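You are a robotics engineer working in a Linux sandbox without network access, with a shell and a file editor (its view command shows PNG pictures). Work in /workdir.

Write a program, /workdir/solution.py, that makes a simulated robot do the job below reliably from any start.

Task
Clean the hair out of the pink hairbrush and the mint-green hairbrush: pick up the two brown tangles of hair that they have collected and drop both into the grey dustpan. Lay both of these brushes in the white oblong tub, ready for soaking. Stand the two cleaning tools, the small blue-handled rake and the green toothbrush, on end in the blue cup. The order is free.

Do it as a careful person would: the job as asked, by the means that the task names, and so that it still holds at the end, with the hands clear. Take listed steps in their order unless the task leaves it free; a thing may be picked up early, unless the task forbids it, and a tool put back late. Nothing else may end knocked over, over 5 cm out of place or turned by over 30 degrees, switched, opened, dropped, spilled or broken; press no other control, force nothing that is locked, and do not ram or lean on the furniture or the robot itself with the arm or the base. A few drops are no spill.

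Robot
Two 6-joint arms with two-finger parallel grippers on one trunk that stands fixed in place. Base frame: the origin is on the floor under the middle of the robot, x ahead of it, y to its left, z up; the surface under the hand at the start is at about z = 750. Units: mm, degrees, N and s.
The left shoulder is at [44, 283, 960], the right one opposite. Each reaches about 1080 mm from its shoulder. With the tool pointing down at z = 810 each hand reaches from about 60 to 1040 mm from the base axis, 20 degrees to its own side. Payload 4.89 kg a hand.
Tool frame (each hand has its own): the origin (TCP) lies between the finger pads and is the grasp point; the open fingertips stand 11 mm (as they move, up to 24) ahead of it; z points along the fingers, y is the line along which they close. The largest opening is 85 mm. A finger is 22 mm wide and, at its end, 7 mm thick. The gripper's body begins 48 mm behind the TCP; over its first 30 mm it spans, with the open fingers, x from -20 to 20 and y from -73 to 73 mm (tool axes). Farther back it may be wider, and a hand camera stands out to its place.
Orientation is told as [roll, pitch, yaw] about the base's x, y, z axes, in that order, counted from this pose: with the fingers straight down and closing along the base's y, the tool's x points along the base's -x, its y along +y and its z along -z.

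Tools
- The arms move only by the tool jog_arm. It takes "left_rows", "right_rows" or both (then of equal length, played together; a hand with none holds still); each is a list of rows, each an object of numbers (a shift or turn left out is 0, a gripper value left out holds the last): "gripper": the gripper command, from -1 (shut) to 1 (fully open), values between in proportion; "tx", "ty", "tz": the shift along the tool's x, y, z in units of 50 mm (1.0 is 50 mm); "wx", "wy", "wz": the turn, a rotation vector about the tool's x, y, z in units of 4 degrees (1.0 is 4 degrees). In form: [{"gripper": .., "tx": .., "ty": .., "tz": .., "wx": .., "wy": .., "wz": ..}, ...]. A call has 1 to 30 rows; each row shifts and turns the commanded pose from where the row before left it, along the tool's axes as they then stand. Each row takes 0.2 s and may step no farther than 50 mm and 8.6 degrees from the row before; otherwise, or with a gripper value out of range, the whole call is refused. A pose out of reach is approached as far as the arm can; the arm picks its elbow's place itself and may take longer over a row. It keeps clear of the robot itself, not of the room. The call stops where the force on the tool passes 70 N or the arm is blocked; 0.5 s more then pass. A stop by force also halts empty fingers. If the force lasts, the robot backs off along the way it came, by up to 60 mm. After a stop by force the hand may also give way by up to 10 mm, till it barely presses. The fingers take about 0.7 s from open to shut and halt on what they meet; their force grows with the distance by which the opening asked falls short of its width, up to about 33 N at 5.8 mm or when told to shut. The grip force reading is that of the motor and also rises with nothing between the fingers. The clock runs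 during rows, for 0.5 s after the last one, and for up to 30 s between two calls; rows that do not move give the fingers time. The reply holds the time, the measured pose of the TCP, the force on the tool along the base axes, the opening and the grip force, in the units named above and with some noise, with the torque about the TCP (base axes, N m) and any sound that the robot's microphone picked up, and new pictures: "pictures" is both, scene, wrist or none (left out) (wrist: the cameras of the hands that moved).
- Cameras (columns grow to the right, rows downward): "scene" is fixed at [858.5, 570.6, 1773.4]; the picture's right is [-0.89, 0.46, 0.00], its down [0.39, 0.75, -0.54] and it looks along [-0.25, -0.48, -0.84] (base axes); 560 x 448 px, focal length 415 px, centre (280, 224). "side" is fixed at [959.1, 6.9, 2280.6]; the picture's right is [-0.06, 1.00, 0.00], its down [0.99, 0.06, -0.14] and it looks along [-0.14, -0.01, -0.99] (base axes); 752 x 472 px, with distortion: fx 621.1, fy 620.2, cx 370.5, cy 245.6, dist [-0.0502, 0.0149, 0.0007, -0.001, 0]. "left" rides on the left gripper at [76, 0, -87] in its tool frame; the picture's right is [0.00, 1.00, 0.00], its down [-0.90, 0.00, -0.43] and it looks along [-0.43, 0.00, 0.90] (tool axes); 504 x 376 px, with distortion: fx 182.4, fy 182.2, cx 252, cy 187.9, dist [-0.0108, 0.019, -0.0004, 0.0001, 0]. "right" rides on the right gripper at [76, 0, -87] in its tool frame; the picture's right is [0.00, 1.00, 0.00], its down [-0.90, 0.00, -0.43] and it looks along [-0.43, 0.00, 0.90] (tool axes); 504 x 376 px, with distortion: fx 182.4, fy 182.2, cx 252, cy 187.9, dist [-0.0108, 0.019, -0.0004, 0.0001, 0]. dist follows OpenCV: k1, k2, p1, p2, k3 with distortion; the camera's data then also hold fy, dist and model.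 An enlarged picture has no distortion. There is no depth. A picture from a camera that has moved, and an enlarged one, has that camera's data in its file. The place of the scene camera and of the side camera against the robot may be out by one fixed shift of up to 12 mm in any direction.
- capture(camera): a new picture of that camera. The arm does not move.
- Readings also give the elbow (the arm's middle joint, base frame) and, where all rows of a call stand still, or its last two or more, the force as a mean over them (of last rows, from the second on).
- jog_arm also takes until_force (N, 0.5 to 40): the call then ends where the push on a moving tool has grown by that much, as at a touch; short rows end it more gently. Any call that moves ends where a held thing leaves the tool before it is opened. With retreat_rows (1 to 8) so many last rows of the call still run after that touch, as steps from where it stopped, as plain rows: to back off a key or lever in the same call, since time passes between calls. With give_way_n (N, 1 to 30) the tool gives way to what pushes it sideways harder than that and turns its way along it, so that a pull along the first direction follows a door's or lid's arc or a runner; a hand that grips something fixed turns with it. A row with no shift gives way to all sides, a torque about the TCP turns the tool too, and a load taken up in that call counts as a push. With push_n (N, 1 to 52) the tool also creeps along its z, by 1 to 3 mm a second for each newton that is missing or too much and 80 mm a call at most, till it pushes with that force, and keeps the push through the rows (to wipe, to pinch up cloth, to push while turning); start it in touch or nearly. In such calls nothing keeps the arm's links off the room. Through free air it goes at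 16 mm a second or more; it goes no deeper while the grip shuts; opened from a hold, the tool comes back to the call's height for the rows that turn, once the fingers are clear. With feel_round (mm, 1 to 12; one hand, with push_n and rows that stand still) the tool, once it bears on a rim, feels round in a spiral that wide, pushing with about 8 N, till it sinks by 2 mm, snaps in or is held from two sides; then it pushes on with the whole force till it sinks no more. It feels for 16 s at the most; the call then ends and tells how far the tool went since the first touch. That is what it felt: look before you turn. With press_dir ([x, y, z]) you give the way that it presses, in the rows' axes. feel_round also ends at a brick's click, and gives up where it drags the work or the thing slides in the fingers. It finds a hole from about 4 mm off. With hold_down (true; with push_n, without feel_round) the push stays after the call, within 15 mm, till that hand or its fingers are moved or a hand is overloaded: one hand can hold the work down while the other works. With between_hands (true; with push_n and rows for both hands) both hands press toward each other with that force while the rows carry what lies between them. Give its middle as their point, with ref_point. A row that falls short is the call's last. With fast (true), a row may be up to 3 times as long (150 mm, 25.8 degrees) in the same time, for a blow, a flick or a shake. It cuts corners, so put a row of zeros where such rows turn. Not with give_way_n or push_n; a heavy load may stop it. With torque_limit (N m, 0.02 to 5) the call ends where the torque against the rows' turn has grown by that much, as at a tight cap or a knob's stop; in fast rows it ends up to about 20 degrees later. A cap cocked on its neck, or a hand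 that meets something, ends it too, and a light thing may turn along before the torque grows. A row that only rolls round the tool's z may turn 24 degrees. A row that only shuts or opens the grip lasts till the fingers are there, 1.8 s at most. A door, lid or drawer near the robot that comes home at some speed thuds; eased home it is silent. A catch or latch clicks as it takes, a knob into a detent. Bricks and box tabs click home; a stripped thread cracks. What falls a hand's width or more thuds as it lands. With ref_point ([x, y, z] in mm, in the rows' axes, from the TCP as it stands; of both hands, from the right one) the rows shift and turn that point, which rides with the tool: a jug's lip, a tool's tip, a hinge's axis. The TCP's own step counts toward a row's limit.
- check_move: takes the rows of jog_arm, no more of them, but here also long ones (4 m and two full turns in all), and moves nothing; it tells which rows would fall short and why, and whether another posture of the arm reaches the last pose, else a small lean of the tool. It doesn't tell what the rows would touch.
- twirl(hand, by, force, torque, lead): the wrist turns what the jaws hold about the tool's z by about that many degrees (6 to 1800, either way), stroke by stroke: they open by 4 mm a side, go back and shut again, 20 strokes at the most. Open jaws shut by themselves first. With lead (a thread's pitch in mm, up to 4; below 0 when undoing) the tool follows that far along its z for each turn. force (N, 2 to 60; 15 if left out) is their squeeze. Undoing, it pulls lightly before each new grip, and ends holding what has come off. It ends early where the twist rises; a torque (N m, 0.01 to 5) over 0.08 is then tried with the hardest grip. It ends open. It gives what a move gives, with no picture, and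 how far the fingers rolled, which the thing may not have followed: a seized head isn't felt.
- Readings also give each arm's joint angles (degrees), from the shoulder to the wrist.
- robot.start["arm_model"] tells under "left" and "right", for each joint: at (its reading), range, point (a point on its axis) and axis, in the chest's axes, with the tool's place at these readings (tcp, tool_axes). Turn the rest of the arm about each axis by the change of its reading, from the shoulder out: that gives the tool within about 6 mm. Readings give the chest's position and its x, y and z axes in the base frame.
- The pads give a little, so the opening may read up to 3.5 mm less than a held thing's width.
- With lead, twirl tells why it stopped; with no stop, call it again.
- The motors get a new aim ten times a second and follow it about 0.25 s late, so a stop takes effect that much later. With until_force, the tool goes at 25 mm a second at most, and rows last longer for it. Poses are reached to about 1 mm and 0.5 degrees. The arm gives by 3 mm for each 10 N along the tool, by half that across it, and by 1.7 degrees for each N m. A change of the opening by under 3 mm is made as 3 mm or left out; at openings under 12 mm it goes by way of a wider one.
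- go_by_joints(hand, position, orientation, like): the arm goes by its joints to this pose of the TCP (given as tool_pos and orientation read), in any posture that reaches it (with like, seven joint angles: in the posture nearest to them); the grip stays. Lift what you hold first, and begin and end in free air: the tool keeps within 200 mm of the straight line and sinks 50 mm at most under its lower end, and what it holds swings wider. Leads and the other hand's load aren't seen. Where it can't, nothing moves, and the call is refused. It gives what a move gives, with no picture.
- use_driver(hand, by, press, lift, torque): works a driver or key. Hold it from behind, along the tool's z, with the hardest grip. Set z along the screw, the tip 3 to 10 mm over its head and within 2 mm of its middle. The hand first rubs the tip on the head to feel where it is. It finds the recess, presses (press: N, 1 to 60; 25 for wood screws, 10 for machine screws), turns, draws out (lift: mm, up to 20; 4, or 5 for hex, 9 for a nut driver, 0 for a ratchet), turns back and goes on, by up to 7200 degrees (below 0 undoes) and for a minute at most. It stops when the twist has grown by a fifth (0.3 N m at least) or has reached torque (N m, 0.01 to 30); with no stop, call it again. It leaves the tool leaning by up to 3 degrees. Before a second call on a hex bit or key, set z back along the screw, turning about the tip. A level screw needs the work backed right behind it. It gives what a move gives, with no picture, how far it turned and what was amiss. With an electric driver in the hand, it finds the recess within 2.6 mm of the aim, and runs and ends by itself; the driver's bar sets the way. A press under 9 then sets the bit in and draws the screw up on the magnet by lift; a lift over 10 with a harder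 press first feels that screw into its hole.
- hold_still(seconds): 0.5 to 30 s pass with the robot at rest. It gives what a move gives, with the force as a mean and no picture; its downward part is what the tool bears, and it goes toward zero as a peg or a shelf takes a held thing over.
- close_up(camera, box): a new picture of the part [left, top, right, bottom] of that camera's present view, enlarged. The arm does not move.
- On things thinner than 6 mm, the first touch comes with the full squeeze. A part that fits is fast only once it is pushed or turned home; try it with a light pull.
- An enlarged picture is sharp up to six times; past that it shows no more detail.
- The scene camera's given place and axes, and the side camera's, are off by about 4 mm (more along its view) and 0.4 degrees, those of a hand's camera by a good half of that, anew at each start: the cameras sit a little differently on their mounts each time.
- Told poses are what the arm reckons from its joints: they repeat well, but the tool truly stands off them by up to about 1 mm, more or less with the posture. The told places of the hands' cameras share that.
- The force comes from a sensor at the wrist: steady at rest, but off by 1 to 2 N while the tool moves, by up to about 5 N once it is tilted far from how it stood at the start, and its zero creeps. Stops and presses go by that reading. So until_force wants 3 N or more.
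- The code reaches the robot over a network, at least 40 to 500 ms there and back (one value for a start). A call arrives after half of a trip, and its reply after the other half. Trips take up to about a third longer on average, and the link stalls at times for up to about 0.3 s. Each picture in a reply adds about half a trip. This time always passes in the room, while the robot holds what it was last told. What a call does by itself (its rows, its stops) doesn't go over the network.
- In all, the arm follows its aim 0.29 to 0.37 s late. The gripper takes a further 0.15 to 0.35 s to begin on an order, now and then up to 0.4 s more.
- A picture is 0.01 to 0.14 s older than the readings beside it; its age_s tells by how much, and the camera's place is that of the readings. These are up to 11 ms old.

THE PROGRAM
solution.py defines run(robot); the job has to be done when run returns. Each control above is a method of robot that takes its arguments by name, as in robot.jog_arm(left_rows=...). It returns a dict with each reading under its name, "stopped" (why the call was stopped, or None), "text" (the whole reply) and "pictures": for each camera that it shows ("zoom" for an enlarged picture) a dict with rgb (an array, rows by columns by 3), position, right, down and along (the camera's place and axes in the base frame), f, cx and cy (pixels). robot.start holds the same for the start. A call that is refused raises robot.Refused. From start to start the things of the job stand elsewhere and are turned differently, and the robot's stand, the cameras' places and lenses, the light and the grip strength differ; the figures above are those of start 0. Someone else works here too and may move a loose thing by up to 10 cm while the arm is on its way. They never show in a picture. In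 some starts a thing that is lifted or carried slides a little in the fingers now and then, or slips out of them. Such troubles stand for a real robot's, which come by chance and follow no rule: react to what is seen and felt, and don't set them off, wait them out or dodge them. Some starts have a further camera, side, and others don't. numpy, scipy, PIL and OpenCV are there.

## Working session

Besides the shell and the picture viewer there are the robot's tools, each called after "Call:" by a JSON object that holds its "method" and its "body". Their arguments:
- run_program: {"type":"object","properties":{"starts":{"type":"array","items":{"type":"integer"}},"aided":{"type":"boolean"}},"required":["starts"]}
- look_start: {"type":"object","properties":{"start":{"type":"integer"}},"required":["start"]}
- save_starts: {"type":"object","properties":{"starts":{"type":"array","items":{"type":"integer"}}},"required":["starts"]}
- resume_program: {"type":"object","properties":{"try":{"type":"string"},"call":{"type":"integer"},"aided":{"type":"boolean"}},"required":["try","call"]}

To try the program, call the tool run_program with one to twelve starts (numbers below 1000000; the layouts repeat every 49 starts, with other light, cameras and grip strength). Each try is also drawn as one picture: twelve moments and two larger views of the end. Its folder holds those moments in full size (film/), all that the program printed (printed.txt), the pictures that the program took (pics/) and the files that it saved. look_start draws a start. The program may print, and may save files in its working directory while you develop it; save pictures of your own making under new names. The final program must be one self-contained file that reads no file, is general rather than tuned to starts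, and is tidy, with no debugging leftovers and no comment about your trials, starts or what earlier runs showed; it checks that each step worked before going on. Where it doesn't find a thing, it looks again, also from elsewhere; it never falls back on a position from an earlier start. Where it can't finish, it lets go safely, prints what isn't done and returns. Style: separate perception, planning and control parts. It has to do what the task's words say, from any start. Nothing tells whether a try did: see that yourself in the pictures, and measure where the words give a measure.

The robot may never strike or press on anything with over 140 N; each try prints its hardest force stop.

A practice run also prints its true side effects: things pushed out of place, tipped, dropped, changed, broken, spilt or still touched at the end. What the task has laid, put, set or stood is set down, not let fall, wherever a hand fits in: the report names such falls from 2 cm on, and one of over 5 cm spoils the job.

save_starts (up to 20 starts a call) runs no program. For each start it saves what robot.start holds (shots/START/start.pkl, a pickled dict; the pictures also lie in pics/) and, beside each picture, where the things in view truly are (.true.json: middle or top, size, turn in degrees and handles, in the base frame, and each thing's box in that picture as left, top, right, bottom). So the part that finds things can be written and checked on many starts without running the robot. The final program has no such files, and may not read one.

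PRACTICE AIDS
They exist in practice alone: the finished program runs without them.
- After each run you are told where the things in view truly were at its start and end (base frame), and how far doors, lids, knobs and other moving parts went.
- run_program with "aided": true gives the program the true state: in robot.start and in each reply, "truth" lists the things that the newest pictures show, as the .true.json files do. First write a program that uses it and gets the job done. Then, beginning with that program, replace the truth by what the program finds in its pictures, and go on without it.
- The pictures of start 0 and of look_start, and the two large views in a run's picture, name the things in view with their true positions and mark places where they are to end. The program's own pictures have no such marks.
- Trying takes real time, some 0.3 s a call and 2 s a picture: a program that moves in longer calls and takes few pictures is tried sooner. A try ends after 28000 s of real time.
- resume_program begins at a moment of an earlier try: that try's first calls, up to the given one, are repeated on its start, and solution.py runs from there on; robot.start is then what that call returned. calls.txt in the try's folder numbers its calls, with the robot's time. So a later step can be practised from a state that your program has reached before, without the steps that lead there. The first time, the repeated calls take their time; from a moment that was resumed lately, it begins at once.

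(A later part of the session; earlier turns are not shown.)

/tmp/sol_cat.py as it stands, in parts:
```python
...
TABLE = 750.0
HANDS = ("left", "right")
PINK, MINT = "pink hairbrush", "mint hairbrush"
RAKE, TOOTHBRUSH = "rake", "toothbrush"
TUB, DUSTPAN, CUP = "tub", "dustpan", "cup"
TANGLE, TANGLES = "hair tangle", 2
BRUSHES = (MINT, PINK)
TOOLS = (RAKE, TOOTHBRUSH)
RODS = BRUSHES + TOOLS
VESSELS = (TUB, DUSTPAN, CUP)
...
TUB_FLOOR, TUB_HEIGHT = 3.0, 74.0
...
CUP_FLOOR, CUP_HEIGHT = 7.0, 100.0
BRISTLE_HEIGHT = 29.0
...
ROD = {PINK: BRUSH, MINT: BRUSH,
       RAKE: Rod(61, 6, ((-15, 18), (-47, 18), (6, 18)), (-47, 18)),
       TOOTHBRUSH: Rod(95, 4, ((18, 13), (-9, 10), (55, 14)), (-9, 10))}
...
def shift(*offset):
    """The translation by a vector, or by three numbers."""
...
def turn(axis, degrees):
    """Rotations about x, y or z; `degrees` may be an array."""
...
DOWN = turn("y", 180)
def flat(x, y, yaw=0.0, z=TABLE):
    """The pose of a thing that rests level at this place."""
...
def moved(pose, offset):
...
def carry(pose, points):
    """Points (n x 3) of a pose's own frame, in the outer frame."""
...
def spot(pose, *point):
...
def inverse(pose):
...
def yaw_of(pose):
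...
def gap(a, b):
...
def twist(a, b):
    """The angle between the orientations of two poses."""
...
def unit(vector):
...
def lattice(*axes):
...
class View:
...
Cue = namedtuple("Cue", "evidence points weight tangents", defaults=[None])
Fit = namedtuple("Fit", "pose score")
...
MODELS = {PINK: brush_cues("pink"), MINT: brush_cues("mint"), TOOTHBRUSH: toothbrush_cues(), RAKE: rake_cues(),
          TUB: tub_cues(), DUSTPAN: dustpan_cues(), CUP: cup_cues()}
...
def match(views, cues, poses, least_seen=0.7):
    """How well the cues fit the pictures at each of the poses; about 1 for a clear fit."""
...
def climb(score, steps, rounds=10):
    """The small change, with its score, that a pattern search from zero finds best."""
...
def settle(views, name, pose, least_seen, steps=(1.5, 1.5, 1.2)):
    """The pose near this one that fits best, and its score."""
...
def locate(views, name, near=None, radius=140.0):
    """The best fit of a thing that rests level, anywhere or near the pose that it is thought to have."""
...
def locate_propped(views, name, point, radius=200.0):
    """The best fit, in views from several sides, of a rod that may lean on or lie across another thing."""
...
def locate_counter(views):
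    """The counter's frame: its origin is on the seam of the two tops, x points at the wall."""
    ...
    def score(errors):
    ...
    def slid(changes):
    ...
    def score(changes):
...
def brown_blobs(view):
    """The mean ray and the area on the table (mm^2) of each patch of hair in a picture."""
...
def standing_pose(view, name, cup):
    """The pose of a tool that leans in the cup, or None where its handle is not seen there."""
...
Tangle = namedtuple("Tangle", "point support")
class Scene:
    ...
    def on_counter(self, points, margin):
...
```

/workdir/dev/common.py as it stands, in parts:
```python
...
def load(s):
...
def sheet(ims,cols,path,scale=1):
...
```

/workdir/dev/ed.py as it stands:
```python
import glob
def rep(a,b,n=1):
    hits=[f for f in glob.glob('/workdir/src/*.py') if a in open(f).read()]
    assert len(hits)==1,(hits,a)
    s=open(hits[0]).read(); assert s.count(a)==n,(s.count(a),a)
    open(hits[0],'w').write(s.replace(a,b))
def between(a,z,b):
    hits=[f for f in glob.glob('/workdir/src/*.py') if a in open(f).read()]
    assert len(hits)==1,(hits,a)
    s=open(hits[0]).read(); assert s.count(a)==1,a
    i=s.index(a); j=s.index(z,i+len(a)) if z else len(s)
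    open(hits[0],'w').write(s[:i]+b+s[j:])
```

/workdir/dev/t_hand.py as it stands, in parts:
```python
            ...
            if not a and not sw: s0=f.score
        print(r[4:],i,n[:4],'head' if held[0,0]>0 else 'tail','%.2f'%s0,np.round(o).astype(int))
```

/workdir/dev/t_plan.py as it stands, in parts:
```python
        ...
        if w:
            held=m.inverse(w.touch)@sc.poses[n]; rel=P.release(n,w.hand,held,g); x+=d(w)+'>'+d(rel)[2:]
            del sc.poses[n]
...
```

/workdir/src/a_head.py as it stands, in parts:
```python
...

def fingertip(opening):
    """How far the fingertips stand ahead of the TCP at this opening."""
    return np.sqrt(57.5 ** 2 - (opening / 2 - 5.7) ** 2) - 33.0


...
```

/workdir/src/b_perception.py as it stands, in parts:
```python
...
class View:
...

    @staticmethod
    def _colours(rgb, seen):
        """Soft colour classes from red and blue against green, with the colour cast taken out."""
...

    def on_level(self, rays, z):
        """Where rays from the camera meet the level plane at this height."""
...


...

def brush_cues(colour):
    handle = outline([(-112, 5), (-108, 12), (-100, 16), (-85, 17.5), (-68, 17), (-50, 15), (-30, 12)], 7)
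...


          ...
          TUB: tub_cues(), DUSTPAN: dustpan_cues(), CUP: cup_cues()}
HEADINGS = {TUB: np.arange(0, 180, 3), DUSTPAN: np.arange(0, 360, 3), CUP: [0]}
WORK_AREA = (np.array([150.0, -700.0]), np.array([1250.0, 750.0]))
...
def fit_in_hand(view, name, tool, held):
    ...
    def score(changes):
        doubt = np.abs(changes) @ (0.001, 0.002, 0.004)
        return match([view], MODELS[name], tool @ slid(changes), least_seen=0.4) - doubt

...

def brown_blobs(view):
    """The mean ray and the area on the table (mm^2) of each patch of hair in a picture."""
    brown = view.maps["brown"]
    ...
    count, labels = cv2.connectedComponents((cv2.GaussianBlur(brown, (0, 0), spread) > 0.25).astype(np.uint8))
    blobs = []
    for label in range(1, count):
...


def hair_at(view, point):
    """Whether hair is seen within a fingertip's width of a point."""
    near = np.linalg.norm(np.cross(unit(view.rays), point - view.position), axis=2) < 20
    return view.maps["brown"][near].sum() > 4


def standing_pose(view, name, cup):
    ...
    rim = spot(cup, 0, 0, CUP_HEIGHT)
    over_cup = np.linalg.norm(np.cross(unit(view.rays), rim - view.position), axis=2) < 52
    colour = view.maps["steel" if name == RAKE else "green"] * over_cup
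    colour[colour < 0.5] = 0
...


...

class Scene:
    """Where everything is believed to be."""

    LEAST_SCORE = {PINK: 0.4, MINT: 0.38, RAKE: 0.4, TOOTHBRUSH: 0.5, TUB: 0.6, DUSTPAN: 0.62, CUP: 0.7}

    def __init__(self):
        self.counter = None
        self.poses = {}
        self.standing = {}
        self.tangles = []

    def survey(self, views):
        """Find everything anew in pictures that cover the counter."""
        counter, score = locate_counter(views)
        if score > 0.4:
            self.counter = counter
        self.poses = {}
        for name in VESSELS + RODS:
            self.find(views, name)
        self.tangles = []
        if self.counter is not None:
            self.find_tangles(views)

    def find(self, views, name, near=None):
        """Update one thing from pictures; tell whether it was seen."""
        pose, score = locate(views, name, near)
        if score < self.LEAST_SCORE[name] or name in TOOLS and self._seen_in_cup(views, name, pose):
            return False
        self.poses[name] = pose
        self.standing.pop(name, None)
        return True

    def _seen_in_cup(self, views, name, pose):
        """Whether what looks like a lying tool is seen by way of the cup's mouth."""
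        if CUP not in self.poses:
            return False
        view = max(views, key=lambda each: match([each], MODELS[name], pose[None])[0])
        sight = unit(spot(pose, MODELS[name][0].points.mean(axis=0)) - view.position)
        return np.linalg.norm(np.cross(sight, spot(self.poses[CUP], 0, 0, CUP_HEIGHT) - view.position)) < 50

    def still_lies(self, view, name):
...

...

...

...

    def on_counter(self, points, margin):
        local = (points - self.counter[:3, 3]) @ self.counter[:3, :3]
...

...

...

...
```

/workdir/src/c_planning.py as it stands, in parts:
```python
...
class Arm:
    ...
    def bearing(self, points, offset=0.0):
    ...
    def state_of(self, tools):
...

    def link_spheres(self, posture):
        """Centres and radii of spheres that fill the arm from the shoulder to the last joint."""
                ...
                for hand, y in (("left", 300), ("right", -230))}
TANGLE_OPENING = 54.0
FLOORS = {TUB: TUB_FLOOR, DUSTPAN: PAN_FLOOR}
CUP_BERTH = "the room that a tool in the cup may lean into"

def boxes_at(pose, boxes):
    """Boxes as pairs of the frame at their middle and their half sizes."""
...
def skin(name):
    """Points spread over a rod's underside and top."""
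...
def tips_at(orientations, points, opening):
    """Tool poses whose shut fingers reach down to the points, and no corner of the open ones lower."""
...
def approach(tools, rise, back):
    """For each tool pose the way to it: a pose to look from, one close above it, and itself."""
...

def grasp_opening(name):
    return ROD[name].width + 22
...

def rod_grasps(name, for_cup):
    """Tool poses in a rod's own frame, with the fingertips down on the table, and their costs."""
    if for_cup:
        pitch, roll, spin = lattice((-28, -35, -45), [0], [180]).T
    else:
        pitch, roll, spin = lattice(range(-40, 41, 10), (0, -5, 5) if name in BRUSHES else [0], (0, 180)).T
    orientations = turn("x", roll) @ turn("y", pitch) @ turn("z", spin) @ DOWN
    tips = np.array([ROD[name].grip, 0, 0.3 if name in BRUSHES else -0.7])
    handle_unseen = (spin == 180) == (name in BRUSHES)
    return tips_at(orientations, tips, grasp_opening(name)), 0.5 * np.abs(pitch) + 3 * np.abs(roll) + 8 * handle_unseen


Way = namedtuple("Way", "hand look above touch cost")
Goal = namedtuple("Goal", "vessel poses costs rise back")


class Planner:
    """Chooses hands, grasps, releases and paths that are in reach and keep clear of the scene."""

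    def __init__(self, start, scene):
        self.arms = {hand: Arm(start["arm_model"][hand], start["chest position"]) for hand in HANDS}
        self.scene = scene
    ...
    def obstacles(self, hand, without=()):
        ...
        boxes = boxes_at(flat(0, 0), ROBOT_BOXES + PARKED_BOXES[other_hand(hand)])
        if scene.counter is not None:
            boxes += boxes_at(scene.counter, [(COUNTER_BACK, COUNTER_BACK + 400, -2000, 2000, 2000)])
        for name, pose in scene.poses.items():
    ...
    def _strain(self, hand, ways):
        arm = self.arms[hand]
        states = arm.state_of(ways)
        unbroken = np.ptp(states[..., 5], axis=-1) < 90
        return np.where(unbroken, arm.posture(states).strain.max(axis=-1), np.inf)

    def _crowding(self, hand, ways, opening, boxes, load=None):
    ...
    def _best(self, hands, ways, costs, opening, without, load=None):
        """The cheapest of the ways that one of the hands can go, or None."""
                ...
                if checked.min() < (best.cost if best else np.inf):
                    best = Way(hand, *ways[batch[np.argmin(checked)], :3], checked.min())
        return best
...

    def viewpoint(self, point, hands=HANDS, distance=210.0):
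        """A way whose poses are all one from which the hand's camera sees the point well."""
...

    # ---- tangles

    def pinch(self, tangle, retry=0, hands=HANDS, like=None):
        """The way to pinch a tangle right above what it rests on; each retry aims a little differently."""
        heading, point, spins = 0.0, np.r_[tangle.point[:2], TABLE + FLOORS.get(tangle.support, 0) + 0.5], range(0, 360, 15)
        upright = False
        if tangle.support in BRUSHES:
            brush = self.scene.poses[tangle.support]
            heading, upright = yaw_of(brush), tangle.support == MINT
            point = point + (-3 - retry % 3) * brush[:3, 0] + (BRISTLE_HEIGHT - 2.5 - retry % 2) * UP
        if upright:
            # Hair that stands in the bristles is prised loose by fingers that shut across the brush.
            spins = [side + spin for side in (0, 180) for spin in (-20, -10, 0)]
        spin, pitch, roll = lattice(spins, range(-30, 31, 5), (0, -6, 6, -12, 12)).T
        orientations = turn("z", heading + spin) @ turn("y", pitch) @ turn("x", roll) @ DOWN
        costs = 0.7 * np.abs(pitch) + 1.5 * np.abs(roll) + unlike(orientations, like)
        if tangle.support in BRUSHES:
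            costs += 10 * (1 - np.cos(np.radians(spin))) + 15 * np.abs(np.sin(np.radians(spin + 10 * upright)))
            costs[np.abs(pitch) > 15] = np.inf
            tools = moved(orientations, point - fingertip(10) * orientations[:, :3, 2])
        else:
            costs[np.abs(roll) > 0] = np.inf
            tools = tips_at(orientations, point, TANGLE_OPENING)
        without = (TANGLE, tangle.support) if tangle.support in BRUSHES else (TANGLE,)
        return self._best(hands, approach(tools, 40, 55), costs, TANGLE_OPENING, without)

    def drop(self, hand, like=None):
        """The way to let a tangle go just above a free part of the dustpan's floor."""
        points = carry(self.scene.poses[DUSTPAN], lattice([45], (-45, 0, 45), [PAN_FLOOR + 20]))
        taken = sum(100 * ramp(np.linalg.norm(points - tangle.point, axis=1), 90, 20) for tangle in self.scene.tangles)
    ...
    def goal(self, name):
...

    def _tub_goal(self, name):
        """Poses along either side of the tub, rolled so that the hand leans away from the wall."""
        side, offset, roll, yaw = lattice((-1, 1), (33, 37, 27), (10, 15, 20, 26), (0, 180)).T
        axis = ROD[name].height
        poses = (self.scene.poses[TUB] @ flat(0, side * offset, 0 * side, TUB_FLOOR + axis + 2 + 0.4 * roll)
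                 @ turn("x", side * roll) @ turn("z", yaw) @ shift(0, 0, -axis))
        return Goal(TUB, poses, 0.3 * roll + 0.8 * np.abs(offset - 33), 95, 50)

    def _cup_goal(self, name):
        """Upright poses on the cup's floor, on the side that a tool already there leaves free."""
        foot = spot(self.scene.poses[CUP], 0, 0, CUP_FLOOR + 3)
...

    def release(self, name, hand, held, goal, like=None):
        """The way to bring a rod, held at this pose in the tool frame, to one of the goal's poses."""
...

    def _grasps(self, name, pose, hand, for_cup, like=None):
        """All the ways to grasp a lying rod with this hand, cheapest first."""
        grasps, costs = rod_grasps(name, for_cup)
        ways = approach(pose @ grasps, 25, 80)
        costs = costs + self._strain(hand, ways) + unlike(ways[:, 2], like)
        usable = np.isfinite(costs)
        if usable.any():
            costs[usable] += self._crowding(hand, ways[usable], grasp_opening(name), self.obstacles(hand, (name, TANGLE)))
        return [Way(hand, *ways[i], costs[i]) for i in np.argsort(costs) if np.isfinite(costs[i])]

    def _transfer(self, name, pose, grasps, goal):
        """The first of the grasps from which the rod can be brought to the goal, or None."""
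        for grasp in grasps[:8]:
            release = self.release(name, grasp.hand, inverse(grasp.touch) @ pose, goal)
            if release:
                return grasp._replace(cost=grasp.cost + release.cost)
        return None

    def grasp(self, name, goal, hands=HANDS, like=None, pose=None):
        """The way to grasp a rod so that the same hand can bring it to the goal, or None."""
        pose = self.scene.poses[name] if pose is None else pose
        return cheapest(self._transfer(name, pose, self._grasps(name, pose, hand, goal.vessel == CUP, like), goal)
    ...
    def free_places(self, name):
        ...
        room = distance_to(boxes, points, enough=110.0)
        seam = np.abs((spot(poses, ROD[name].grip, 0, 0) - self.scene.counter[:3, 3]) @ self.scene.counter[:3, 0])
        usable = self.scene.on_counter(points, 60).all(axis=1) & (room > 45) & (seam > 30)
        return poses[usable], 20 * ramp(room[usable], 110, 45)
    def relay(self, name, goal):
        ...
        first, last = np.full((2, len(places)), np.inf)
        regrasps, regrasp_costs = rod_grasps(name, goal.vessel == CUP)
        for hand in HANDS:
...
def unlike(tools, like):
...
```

View /workdir/viz/s.png

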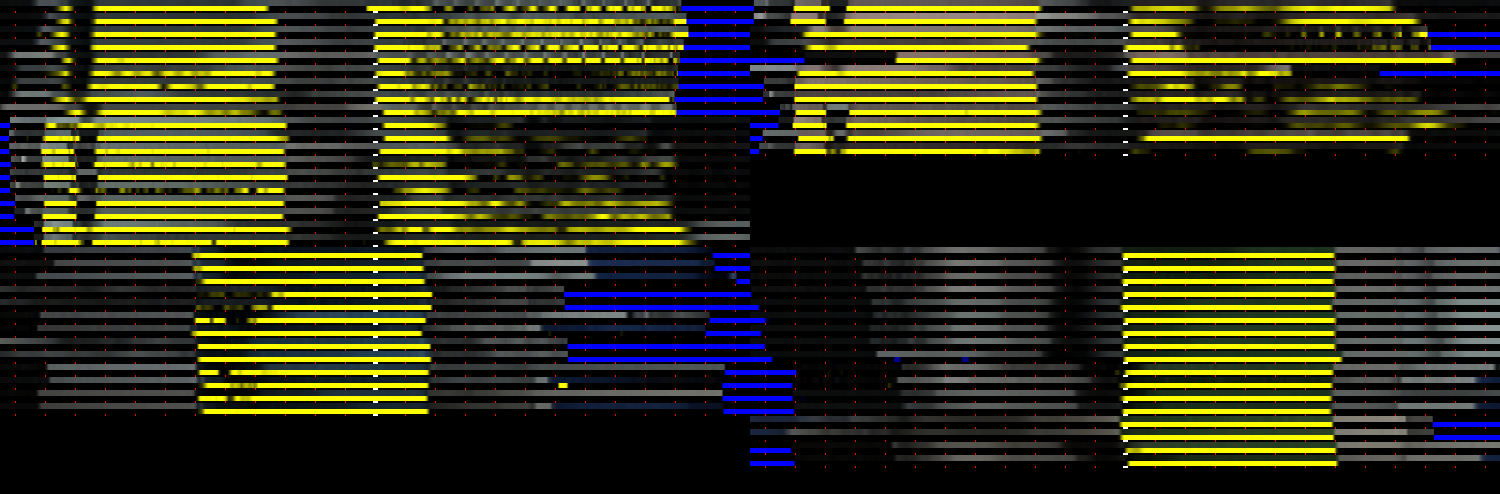

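```bash
cd /workdir/dev && cat > e2.py <<'E'
from ed import *
rep('''def brush_cues(colour):''','''def band(colour, first, last, z):
    """Along a rod's top, the colour begins and ends at these places."""
    depths = np.array([0.5, 1.5, 3, 5, 7])
    return [Cue(colour, lattice(np.r_[first + side * depths, last - side * depths], (-1, 1), [z]), 0.6 * side)
            for side in (1, -1)]


def brush_cues(colour):''')
rep('''HEADINGS = {''','''BANDS = {PINK: band("pink", -110, -30, 12), MINT: band("mint", -110, -31, 12),
         TOOTHBRUSH: band("green", -0.5, 69.5, 8), RAKE: band("steel", -59.5, 17.5, 12)}
HEADINGS = {''')
between('''        doubt = np.abs(changes) @''','def brown_blobs','''        doubt = np.abs(changes) @ (0.01, 0.003, 0.01)
        return match([view], MODELS[name] + BANDS[name], tool @ slid(changes), least_seen=1.0) - doubt

    coarse = lattice(range(-50, 51, 2), range(-60, 61, 3), [0])
    start = coarse[np.argmax(score(coarse))]
    change, best = climb(lambda changes: score(start + changes), (0.7, 1.0, 0.3))
    _, unmoved = climb(score, (0.2, 0.25, 0.3))
    return Fit(slid(start + change), best) if best > unmoved + 0.04 else Fit(held, unmoved)


''')
E
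python3 e2.py && sed -i "s/'%.2f'%s0,np.round(o).astype(int))/'%.2f'%s0,np.round(o).astype(int),round(TR[NAMES[n]]['tilt']-np.degrees(np.arccos((T@held)[2,2].clip(-1,1)))))/" t_hand.py && python3 t_hand.py | tr -s ' ' | paste - - 
```

```text
start1 41 mint tail 1.17 [0 7 7 8 7 8 7 8] -1	start1 42 mint tail 1.20 [0 7 7 7 8 8 7 8] -2
start1 48 pink head 0.52 [ 0 3 80 3 91 21 6 77] 9	start3 23 mint tail 1.28 [0 7 6 7 7 7 7 7] -1
start3 24 mint tail 1.23 [0 6 6 6 6 6 6 6] -1	start3 30 pink tail 1.19 [5 5 5 5 5 5 5 5] -1
start3 42 pink tail 0.98 [0 5 5 5 5 5 5 6] -1	start3 43 pink tail 1.07 [0 4 5 5 5 5 4 6] -1
start3 50 rake head 1.11 [ 0 21 17 30 29 29 19 29] 0	start3 51 rake head 1.10 [ 0 15 16 19 13 15 19 16] 0
start3 58 rake head 1.48 [ 0 1 1 55 1 1 1 1] 0	start3 59 rake head 1.48 [ 0 10 6 10 6 5 7 5] 0
start3 66 toot head 1.26 [0 4 3 4 3 3 4 3] 0	start3 67 toot head 1.26 [0 3 3 3 3 3 3 3] -1
start4 17 mint tail 1.32 [0 7 7 7 7 7 7 7] 0	start4 18 mint tail 0.71 [ 0 21 22 21 22 21 22 21] 0
start4 24 pink tail 1.25 [0 5 5 5 5 6 5 6] 1	start4 25 pink tail 1.19 [0 7 7 8 7 8 8 8] 0
start4 32 rake tail 1.24 [0 6 5 6 6 7 6 7] 4	start4 33 rake tail 1.23 [0 5 4 5 5 5 5 5] 4
start5 17 mint tail 1.34 [4 4 4 4 4 4 4 4] -1	start5 18 mint tail 1.41 [5 5 5 5 5 5 5 5] -1
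start5 25 pink tail 1.31 [0 8 5 8 5 8 5 8] 0	start5 26 pink tail 0.97 [0 8 8 8 8 8 8 8] 0
start5 51 rake head 1.44 [19 23 19 25 21 22 19 21] 0	start5 52 rake head 1.39 [ 0 24 14 25 24 11 19 16] 0
start5 59 rake head 1.38 [ 0 3 2 43 2 2 3 2] 0	start5 60 rake head 1.44 [12 13 12 13 12 12 13 12] 0
start5 67 toot head 1.30 [0 2 1 2 1 1 2 2] 0	start5 68 toot head 1.29 [0 4 3 4 3 3 3 3] 0
start6 17 mint tail 1.19 [10 10 10 10 11 21 10 11] -1	start6 18 mint tail 1.21 [10 10 10 10 10 10 10 10] -1
start6 24 pink tail 1.16 [7 8 7 7 8 8 8 8] 11	start6 25 pink tail 1.13 [7 8 7 8 7 8 8 8] 11
start6 32 rake head 1.40 [0 2 2 3 2 2 2 2] 0	start6 33 rake head 1.43 [ 0 10 9 9 9 9 10 9] 0
start6 40 toot head 1.38 [4 5 4 5 4 6 4 5] 3	start6 41 toot head 1.36 [6 6 6 6 5 6 5 5] 3
start6 47 toot head 1.31 [ 8 22 8 8 8 8 8 22] 0	start6 48 toot head 1.29 [ 8 23 8 22 9 22 8 23] 0
start6 54 toot head 1.27 [0 3 3 3 3 3 3 3] 0	start6 55 toot head 1.27 [4 4 4 4 4 4 4 4] 0
```

```bash
cd /workdir/dev && cat > e3.py <<'E'
from ed import *
rep('''if best > unmoved + 0.04 else''','''if best > max(unmoved + 0.1, 0.9) else''')
between('''class Scene:''','''    def on_counter(''','''class Scene:
    """Where everything is believed to be."""

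    LEAST_SCORE = {PINK: 0.45, MINT: 0.45, RAKE: 0.45, TOOTHBRUSH: 0.5, TUB: 0.6, DUSTPAN: 0.62, CUP: 0.7}

    def __init__(self):
        self.counter = None
        self.poses = {}
        self.standing = {}
        self.tangles = []

    def survey(self, views):
        """Find everything anew in pictures that cover the counter."""
        counter, score = locate_counter(views)
        if score > 0.4 or self.counter is None:
            self.counter = counter
        self.poses, self.tangles = {}, []
        for name in VESSELS + RODS:
            self.find(views, name)
        self.find_tangles(views)

    def find(self, views, name, near=None):
        """Update one thing from pictures; tell whether it was seen."""
        return self._accept(views, name, locate(views, name, near))

    def find_anyhow(self, views, name, point):
        """Update one thing, however it lies, from views of a place from several sides."""
        fit = locate(views, name, flat(*point[:2]), radius=200)
        if name in RODS:
            propped = locate_propped(views, name, point)
            raised = carry(propped.pose, rod_ends(name))[:, 2].max() > TABLE + 10
            if raised and propped.score > fit.score + 0.05:
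                fit = propped
        return self._accept(views, name, fit)

    def _accept(self, views, name, fit):
        if fit.score < self.LEAST_SCORE[name] or name in TOOLS and self._is_in_cup(views, name, fit.pose):
            return False
        self.poses[name] = fit.pose
        self.standing.pop(name, None)
        return True

    def _is_in_cup(self, views, name, pose):
        """Whether a tool that seems to have this pose ends in the cup, or is only seen by way of its mouth."""
        if CUP not in self.poses:
            return False
        rim = spot(self.poses[CUP], 0, 0, CUP_HEIGHT)
        ends = carry(pose, rod_ends(name))
        if np.any((np.linalg.norm(ends[:, :2] - rim[:2], axis=1) < 27) & (ends[:, 2] < rim[2] - 20)):
            return True
        view = max(views, key=lambda each: match([each], MODELS[name], pose[None])[0])
        handle = spot(pose, MODELS[name][0].points.mean(axis=0))
        return handle[2] < TABLE + 20 and np.linalg.norm(np.cross(unit(handle - view.position), rim - view.position)) < 40

    def find_standing(self, views):
        """Update which tools stand in the cup, from views into it."""
        self.standing = {}
        for name, view in itertools.product(TOOLS, views):
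            pose = None if name in self.poses else standing_pose(view, name, self.poses[CUP])
            if pose is not None:
                self.standing.setdefault(name, pose)

    def is_unmoved(self, view, name):
        """Whether a thing is still where it is thought to be, in a view that may show only a part of it."""
        pose = self.poses[name]
        here = settle([view], name, pose, 0.3, (0.6, 0.6, 0.4))
        if here.score < self.LEAST_SCORE[name]:
            return False
        best = locate([view], name, pose)
        return gap(best.pose, pose) < 10 or match([view], MODELS[name], here.pose[None], 0.45)[0] > best.score - 0.1

    def find_tangles(self, views, near=None, radius=160.0):
        """Update the tangles, all of them or those round a point; return the ones seen."""
        def in_range(tangle):
            return near is None or np.linalg.norm(tangle.point[:2] - near[:2]) < radius

        sightings = [(view, unit(ray)) for view in views for ray in hair_rays(view)]
        found = []
        for view, ray in sorted(sightings, key=lambda sighting: sighting[1][2]):
            tangle = self._tangle_on(view, ray, [sighting for sighting in sightings if sighting[0] is not view])
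            if (in_range(tangle) and self.on_counter(tangle.point, -60)
                    and all(view.miss(ray, other.point) > 35 for other in found)):
                found.append(tangle)
        others = [tangle for tangle in self.tangles if not in_range(tangle)]
        self.tangles = sorted(others + found, key=lambda each: (each.support is None, abs(each.point[1])))[:TANGLES]
        return found

    def _tangle_on(self, view, ray, other_sightings):
        """The tangle seen along a ray: where other sightings or beliefs put it, else on the highest thing met."""
        def doubt(tangle):
            misses = [other.miss(other_ray, tangle.point) for other, other_ray in other_sightings]
            return min([12] + (misses or [np.linalg.norm(known.point - tangle.point) for known in self.tangles]))

        supports = ((MINT, 44, (5, 120), 32), (PINK, 30, (15, 120), 26),
                    (TUB, 10, (-125, 125), 65), (DUSTPAN, 10, (-40, 172), 120))
        candidates = []
        for name, height, (back, front), half_width in supports:
            if name in self.poses:
                point = view.on_level(ray, self.poses[name][2, 3] + height)
                x, y, _ = spot(inverse(self.poses[name]), point)
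                if back < x < front and abs(y) < half_width:
                    candidates.append(Tangle(point, name))
        if not any(candidate.support in VESSELS for candidate in candidates):
            candidates.append(Tangle(view.on_level(ray, TABLE + 6), None))
        return min(candidates, key=doubt)

''')
rep('''    def on_level(self, rays, z):''','''    def miss(self, rays, point):
        """By how much rays from the camera pass a point."""
        return np.linalg.norm(np.cross(unit(rays), point - self.position), axis=-1)

    def on_level(self, rays, z):''')
rep('''handle[2] < TABLE + 20 and np.linalg.norm(np.cross(unit(handle - view.position), rim - view.position)) < 40''','''handle[2] < TABLE + 20 and view.miss(handle - view.position, rim) < 40''')
rep('''    near = np.linalg.norm(np.cross(unit(view.rays), point - view.position), axis=2) < 20
    return view.maps["brown"][near].sum() > 4''','''    return view.maps["brown"][view.miss(view.rays, point) < 20].sum() > 4''')
rep('''    over_cup = np.linalg.norm(np.cross(unit(view.rays), rim - view.position), axis=2) < 52
    colour = view.maps["steel" if name == RAKE else "green"] * over_cup''','''    colour = view.maps["steel" if name == RAKE else "green"] * (view.miss(view.rays, rim) < 52)''')
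rep('''def brown_blobs(view):
    """The mean ray and the area on the table (mm^2) of each patch of hair in a picture."""''','''def hair_rays(view):
    """The mean ray of each brown patch in a picture that has a tangle's size."""''')
between('''    blobs = []''','''def hair_at''','''    patches = (labels == label for label in range(1, count))
    return [np.average(view.rays[inside], axis=0, weights=area[inside])
            for inside in patches if 90 < area[inside].sum() < 2600]


''')
rep('''def fingertip(opening):''','''def rod_ends(name):
    return lattice((-ROD[name].half_length, ROD[name].half_length), [0], [0])


def fingertip(opening):''')

# ---- planning
rep('''    def link_spheres(self, posture):''','''    def strain(self, tools):
        """The strain of each tool pose; infinite where the arm can't take it."""
        posture = self.posture(self.state_of(tools))
        return np.where(twist(posture.tool, tools) < 1, posture.strain, np.inf)

    def link_spheres(self, posture):''')
rep('''        states = arm.state_of(ways)
        unbroken = np.ptp(states[..., 5], axis=-1) < 90
        return np.where(unbroken, arm.posture(states).strain.max(axis=-1), np.inf)''','''        unbroken = np.ptp(arm.state_of(ways)[..., 5], axis=-1) < 90
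        return np.where(unbroken, arm.strain(ways).max(axis=-1), np.inf)''')
between('def grasp_opening(name):','class Planner:','''def rod_grasps(name, for_cup):
    """For each grip of a rod: the opening, tool poses in its frame with the fingertips down beside it, and costs."""
    rod = ROD[name]
    if for_cup:
        pitch, roll, spin = lattice((-28, -35, -45), [0], [180]).T
    else:
        pitch, roll, spin = lattice(range(-60, 61, 10), (0, -5, 5, -10, 10) if name in BRUSHES else [0], (0, 180)).T
    orientations = turn("x", roll) @ turn("y", pitch) @ turn("z", spin) @ DOWN
    handle_unseen = (spin == 180) == (name in BRUSHES)
    costs = 0.5 * np.abs(pitch) + 3 * np.abs(roll) + 8 * handle_unseen
    for rank, (x, width) in enumerate([rod.standing_grip] if for_cup else rod.grips):
        tips = np.array([x, 0, 0.3 if name in BRUSHES else -0.7])
        yield width + GRASP_SLACK, tips_at(orientations, tips, width + GRASP_SLACK), costs + 15 * rank


Way = namedtuple("Way", "hand look above touch opening cost")
Goal = namedtuple("Goal", "vessel poses costs rise back")
Load = namedtuple("Load", "name pose way")


''')
rep('''TANGLE_OPENING = 54.0
''','''TANGLE_OPENING = 54.0
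GRASP_SLACK = 22.0
''')
rep('''*ways[batch[np.argmin(checked)], :3], checked.min())''','''*ways[batch[np.argmin(checked)], :3], opening, checked.min())''')
between('    def viewpoint(','    # ---- tangles','''    def viewpoints(self, point, distance):
        """Ways of one hand, each a single pose, from which its camera sees a point from above and from two sides."""
        options = []
        for hand in HANDS:
            tilt, extra = lattice(range(0, 51, 10), (0, 70, 140)).T
            tools = turn("z", self.arms[hand].bearing(point)) @ turn("y", -tilt) @ DOWN
            tools = moved(tools, point - (distance + extra)[:, None] * tools[:, :3, 2])
            options.append([self._best([hand], approach(tools @ shift(*offset, 0), 0, 0), 0.5 * tilt + 0.1 * extra, 85, ())
                            for offset in ((-70, 0), (-20, 80), (-20, -80))])
        ways = min(options, key=lambda option: sum(way.cost if way else 100 for way in option))
        return [way for way in ways if way]

''')
between('    def pinch(self, tangle, retry=0','    def drop(','''    def pinch(self, tangle, retry=0, hands=HANDS, like=None):
        """The way to pinch a tangle right above what it rests on; each retry aims a little differently."""
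        if tangle.support in BRUSHES:
            tools, costs = self._pinches_on_brush(tangle, retry)
            without = (TANGLE, tangle.support)
        else:
            spin, pitch, aside = lattice(range(0, 360, 15), range(-30, 31, 10), (0, -6, 6)).T
            point = np.r_[tangle.point[:2], TABLE + FLOORS.get(tangle.support, 0) + 0.5]
            tools = tips_at(turn("z", spin) @ turn("y", pitch) @ DOWN,
                            point + aside[:, None] * turn("z", spin)[:, :3, 0], TANGLE_OPENING)
            costs = 0.7 * np.abs(pitch) + 3 * np.abs(aside) + 20 * (retry > 0) * np.sin(np.radians(spin - 60 * retry)) ** 2
            without = (TANGLE,)
        return self._best(hands, approach(tools, 40, 55), costs + unlike(tools, like), TANGLE_OPENING, without)

    def _pinches_on_brush(self, tangle, retry):
        """Hair that stands in the mint brush's bristles is prised loose by fingers that shut across the brush."""
        brush, upright = self.scene.poses[tangle.support], tangle.support == MINT
        along = -2 - retry % 3 if upright else 2
        point = np.r_[tangle.point[:2], TABLE + BRISTLE_HEIGHT - 2 - retry % 2] + along * brush[:3, 0]
        spins = [side + spin for side in (0, 180) for spin in (-20, -10, 0)] if upright else range(0, 360, 15)
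        spin, pitch, roll = lattice(spins, range(-15, 16, 5), (0, -6, 6, -12, 12)).T
        orientations = turn("z", yaw_of(brush) + spin) @ turn("y", pitch) @ turn("x", roll) @ DOWN
        costs = (0.7 * np.abs(pitch) + 1.5 * np.abs(roll) + 10 * (1 - np.cos(np.radians(spin)))
                 + 15 * np.abs(np.sin(np.radians(spin + 10 * upright))))
        return moved(orientations, point - fingertip(10) * orientations[:, :3, 2]), costs

''')
between('''    def _tub_goal(''','''    def _cup_goal(''','''    def _tub_goal(self, name):
        """Poses along either side of the tub, rolled so that the hand leans away from the wall; at need, on top."""
        side, offset, roll, yaw, top = np.vstack([lattice((-1, 1), (33, 37, 27), (10, 15, 20, 26), (0, 180), [0]),
                                                  lattice((-1, 1), (0, 25), (0, 12), (0, 180), [BRISTLE_HEIGHT])]).T
        axis = ROD[name].height
        poses = (self.scene.poses[TUB] @ flat(0, side * offset, 0 * side, TUB_FLOOR + axis + 2 + 0.4 * roll + top)
                 @ turn("x", side * roll) @ turn("z", yaw) @ shift(0, 0, -axis))
        return Goal(TUB, poses, 0.3 * roll + 0.8 * np.abs(offset - 33) + 3 * top, 95, 50)

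''')
between('''    def release(self''','''    @staticmethod
    def _looking_past_load''','''    def release(self, load, goal, like=None):
        """The way to bring a held rod to one of the goal's poses."""
        name, held, grasp = load
        tools = goal.poses @ inverse(held)
        ways = approach(tools, goal.rise, goal.back)
        costs = goal.costs + unlike(tools, like)
        without = (name, TANGLE, CUP_BERTH) if goal.vessel == CUP else (name, TANGLE)
        if goal.vessel:
            ways, costs = self._looking_past_load(ways, costs, goal.vessel)
        opening = grasp.opening - GRASP_SLACK + (11 if name in BRUSHES else 26)
        return self._best([grasp.hand], ways, costs, opening, without, carry(held, skin(name)))

''')
between('''    def _grasps(self''','''    def grasp(self''','''    def _grasps(self, name, pose, hand, for_cup, like=None):
        """All the ways to grasp a rod at this pose with this hand, cheapest first."""
        boxes, found = self.obstacles(hand, (name, TANGLE)), []
        for opening, grasps, costs in rod_grasps(name, for_cup):
            ways = approach(pose @ grasps, 25, 80)
            costs = costs + self._strain(hand, ways) + unlike(ways[:, 2], like)
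            usable = np.isfinite(costs)
            if usable.any():
                costs[usable] += self._crowding(hand, ways[usable], opening, boxes)
            found += [Way(hand, *way, opening, cost) for way, cost in zip(ways, costs) if np.isfinite(cost)]
        return sorted(found, key=lambda way: way.cost)

    def _transfer(self, name, pose, grasps, goal):
        """The first of the grasps from which the rod can be brought to the goal, or None."""
        for grasp in grasps[:8]:
            release = self.release(Load(name, inverse(grasp.touch) @ pose, grasp), goal)
            if release:
                return grasp._replace(cost=grasp.cost + release.cost)
        return None

''')
rep('''spot(poses, ROD[name].grip, 0, 0)''','''spot(poses, -25, 0, 0)''')
rep('''(seam > 30)''','''(seam > 50)''')
rep('''        regrasps, regrasp_costs = rod_grasps(name, goal.vessel == CUP)''','''        _, regrasps, regrasp_costs = next(rod_grasps(name, goal.vessel == CUP))''')
rep('''        if scene.counter is not None:
            boxes += boxes_at(scene.counter''','''        if scene.counter is not None:
            boxes += boxes_at(scene.counter''')
E
python3 e3.py && sed -i 's/rel=P.release(n,w.hand,held,g)/rel=P.release(m.Load(n,held,w),g)/' t_plan.py && (python3 t_plan.py 4 5 10 14 & python3 t_plan.py 20 21 23; wait)
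```

```text
20 540 0 T r t0 c3 | T l t0 c4 | mint l t10 c51>t20 c11 | pink l t40 c136>t41 c102 | rake l t28 c21>t62 c7 | toot relay l t40 c38 r t28 c24>t62 c9 2s
4 540 0 T r t0 c4 | T l t0 c4 | mint l t0 c20>t20 c15 | pink l t20 c121>t23 c97 | rake relay l t20 c22 l t28 c26>t62 c7 | toot relay r t0 c11 l t28 c25>t62 c9 1s
5 544 1 T r t0 c3 | T l t0 c2 | mint l t0 c19>t20 c17 | pink r t0 c28>t15 c24 | rake l t28 c38>t62 c8 | toot l t28 c24>t62 c9 1s
21 594 0 T r t0 c3 | T r t12 c31 | mint l t10 c56>t20 c9 | pink r t0 c51>t26 c47 | rake relay l t0 c1 l t28 c24>t62 c9 | toot l t28 c25>t62 c11 1s
23 748 0 T l t0 c6 | T l t5 c14 | mint l t10 c32>t22 c16 | pink l t20 c34>t28 c17 | rake l t28 c43>t68 c26 | toot relay r t0 c3 r t28 c24>t62 c9 1s
10 646 0 T r t0 c0 | T r t12 c33 | mint r t14 c79>t22 c17 | pink l t10 c27>t22 c18 | rake l t28 c28>t62 c13 | toot relay r t0 c3 l t28 c33>t62 c15 1s
14 794 0 T r t15 c31 | T l t6 c18 | mint l t10 c30>t22 c18 | pink DRAG r t30 c4  | rake l t28 c48>t68 c29 | toot r t28 c30>t62 c9 1s
```

```bash
cd /workdir/dev && python3 -c "
from common import *
ims=[]
for s in (10,20,21):
    st,tr=load(s);p=st['pictures'].get('side') or st['pictures']['scene'];ims.append(p['rgb'][:420,150:620])
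sheet(ims,3,'../viz/s.png')"
```

```text
(no output)
```

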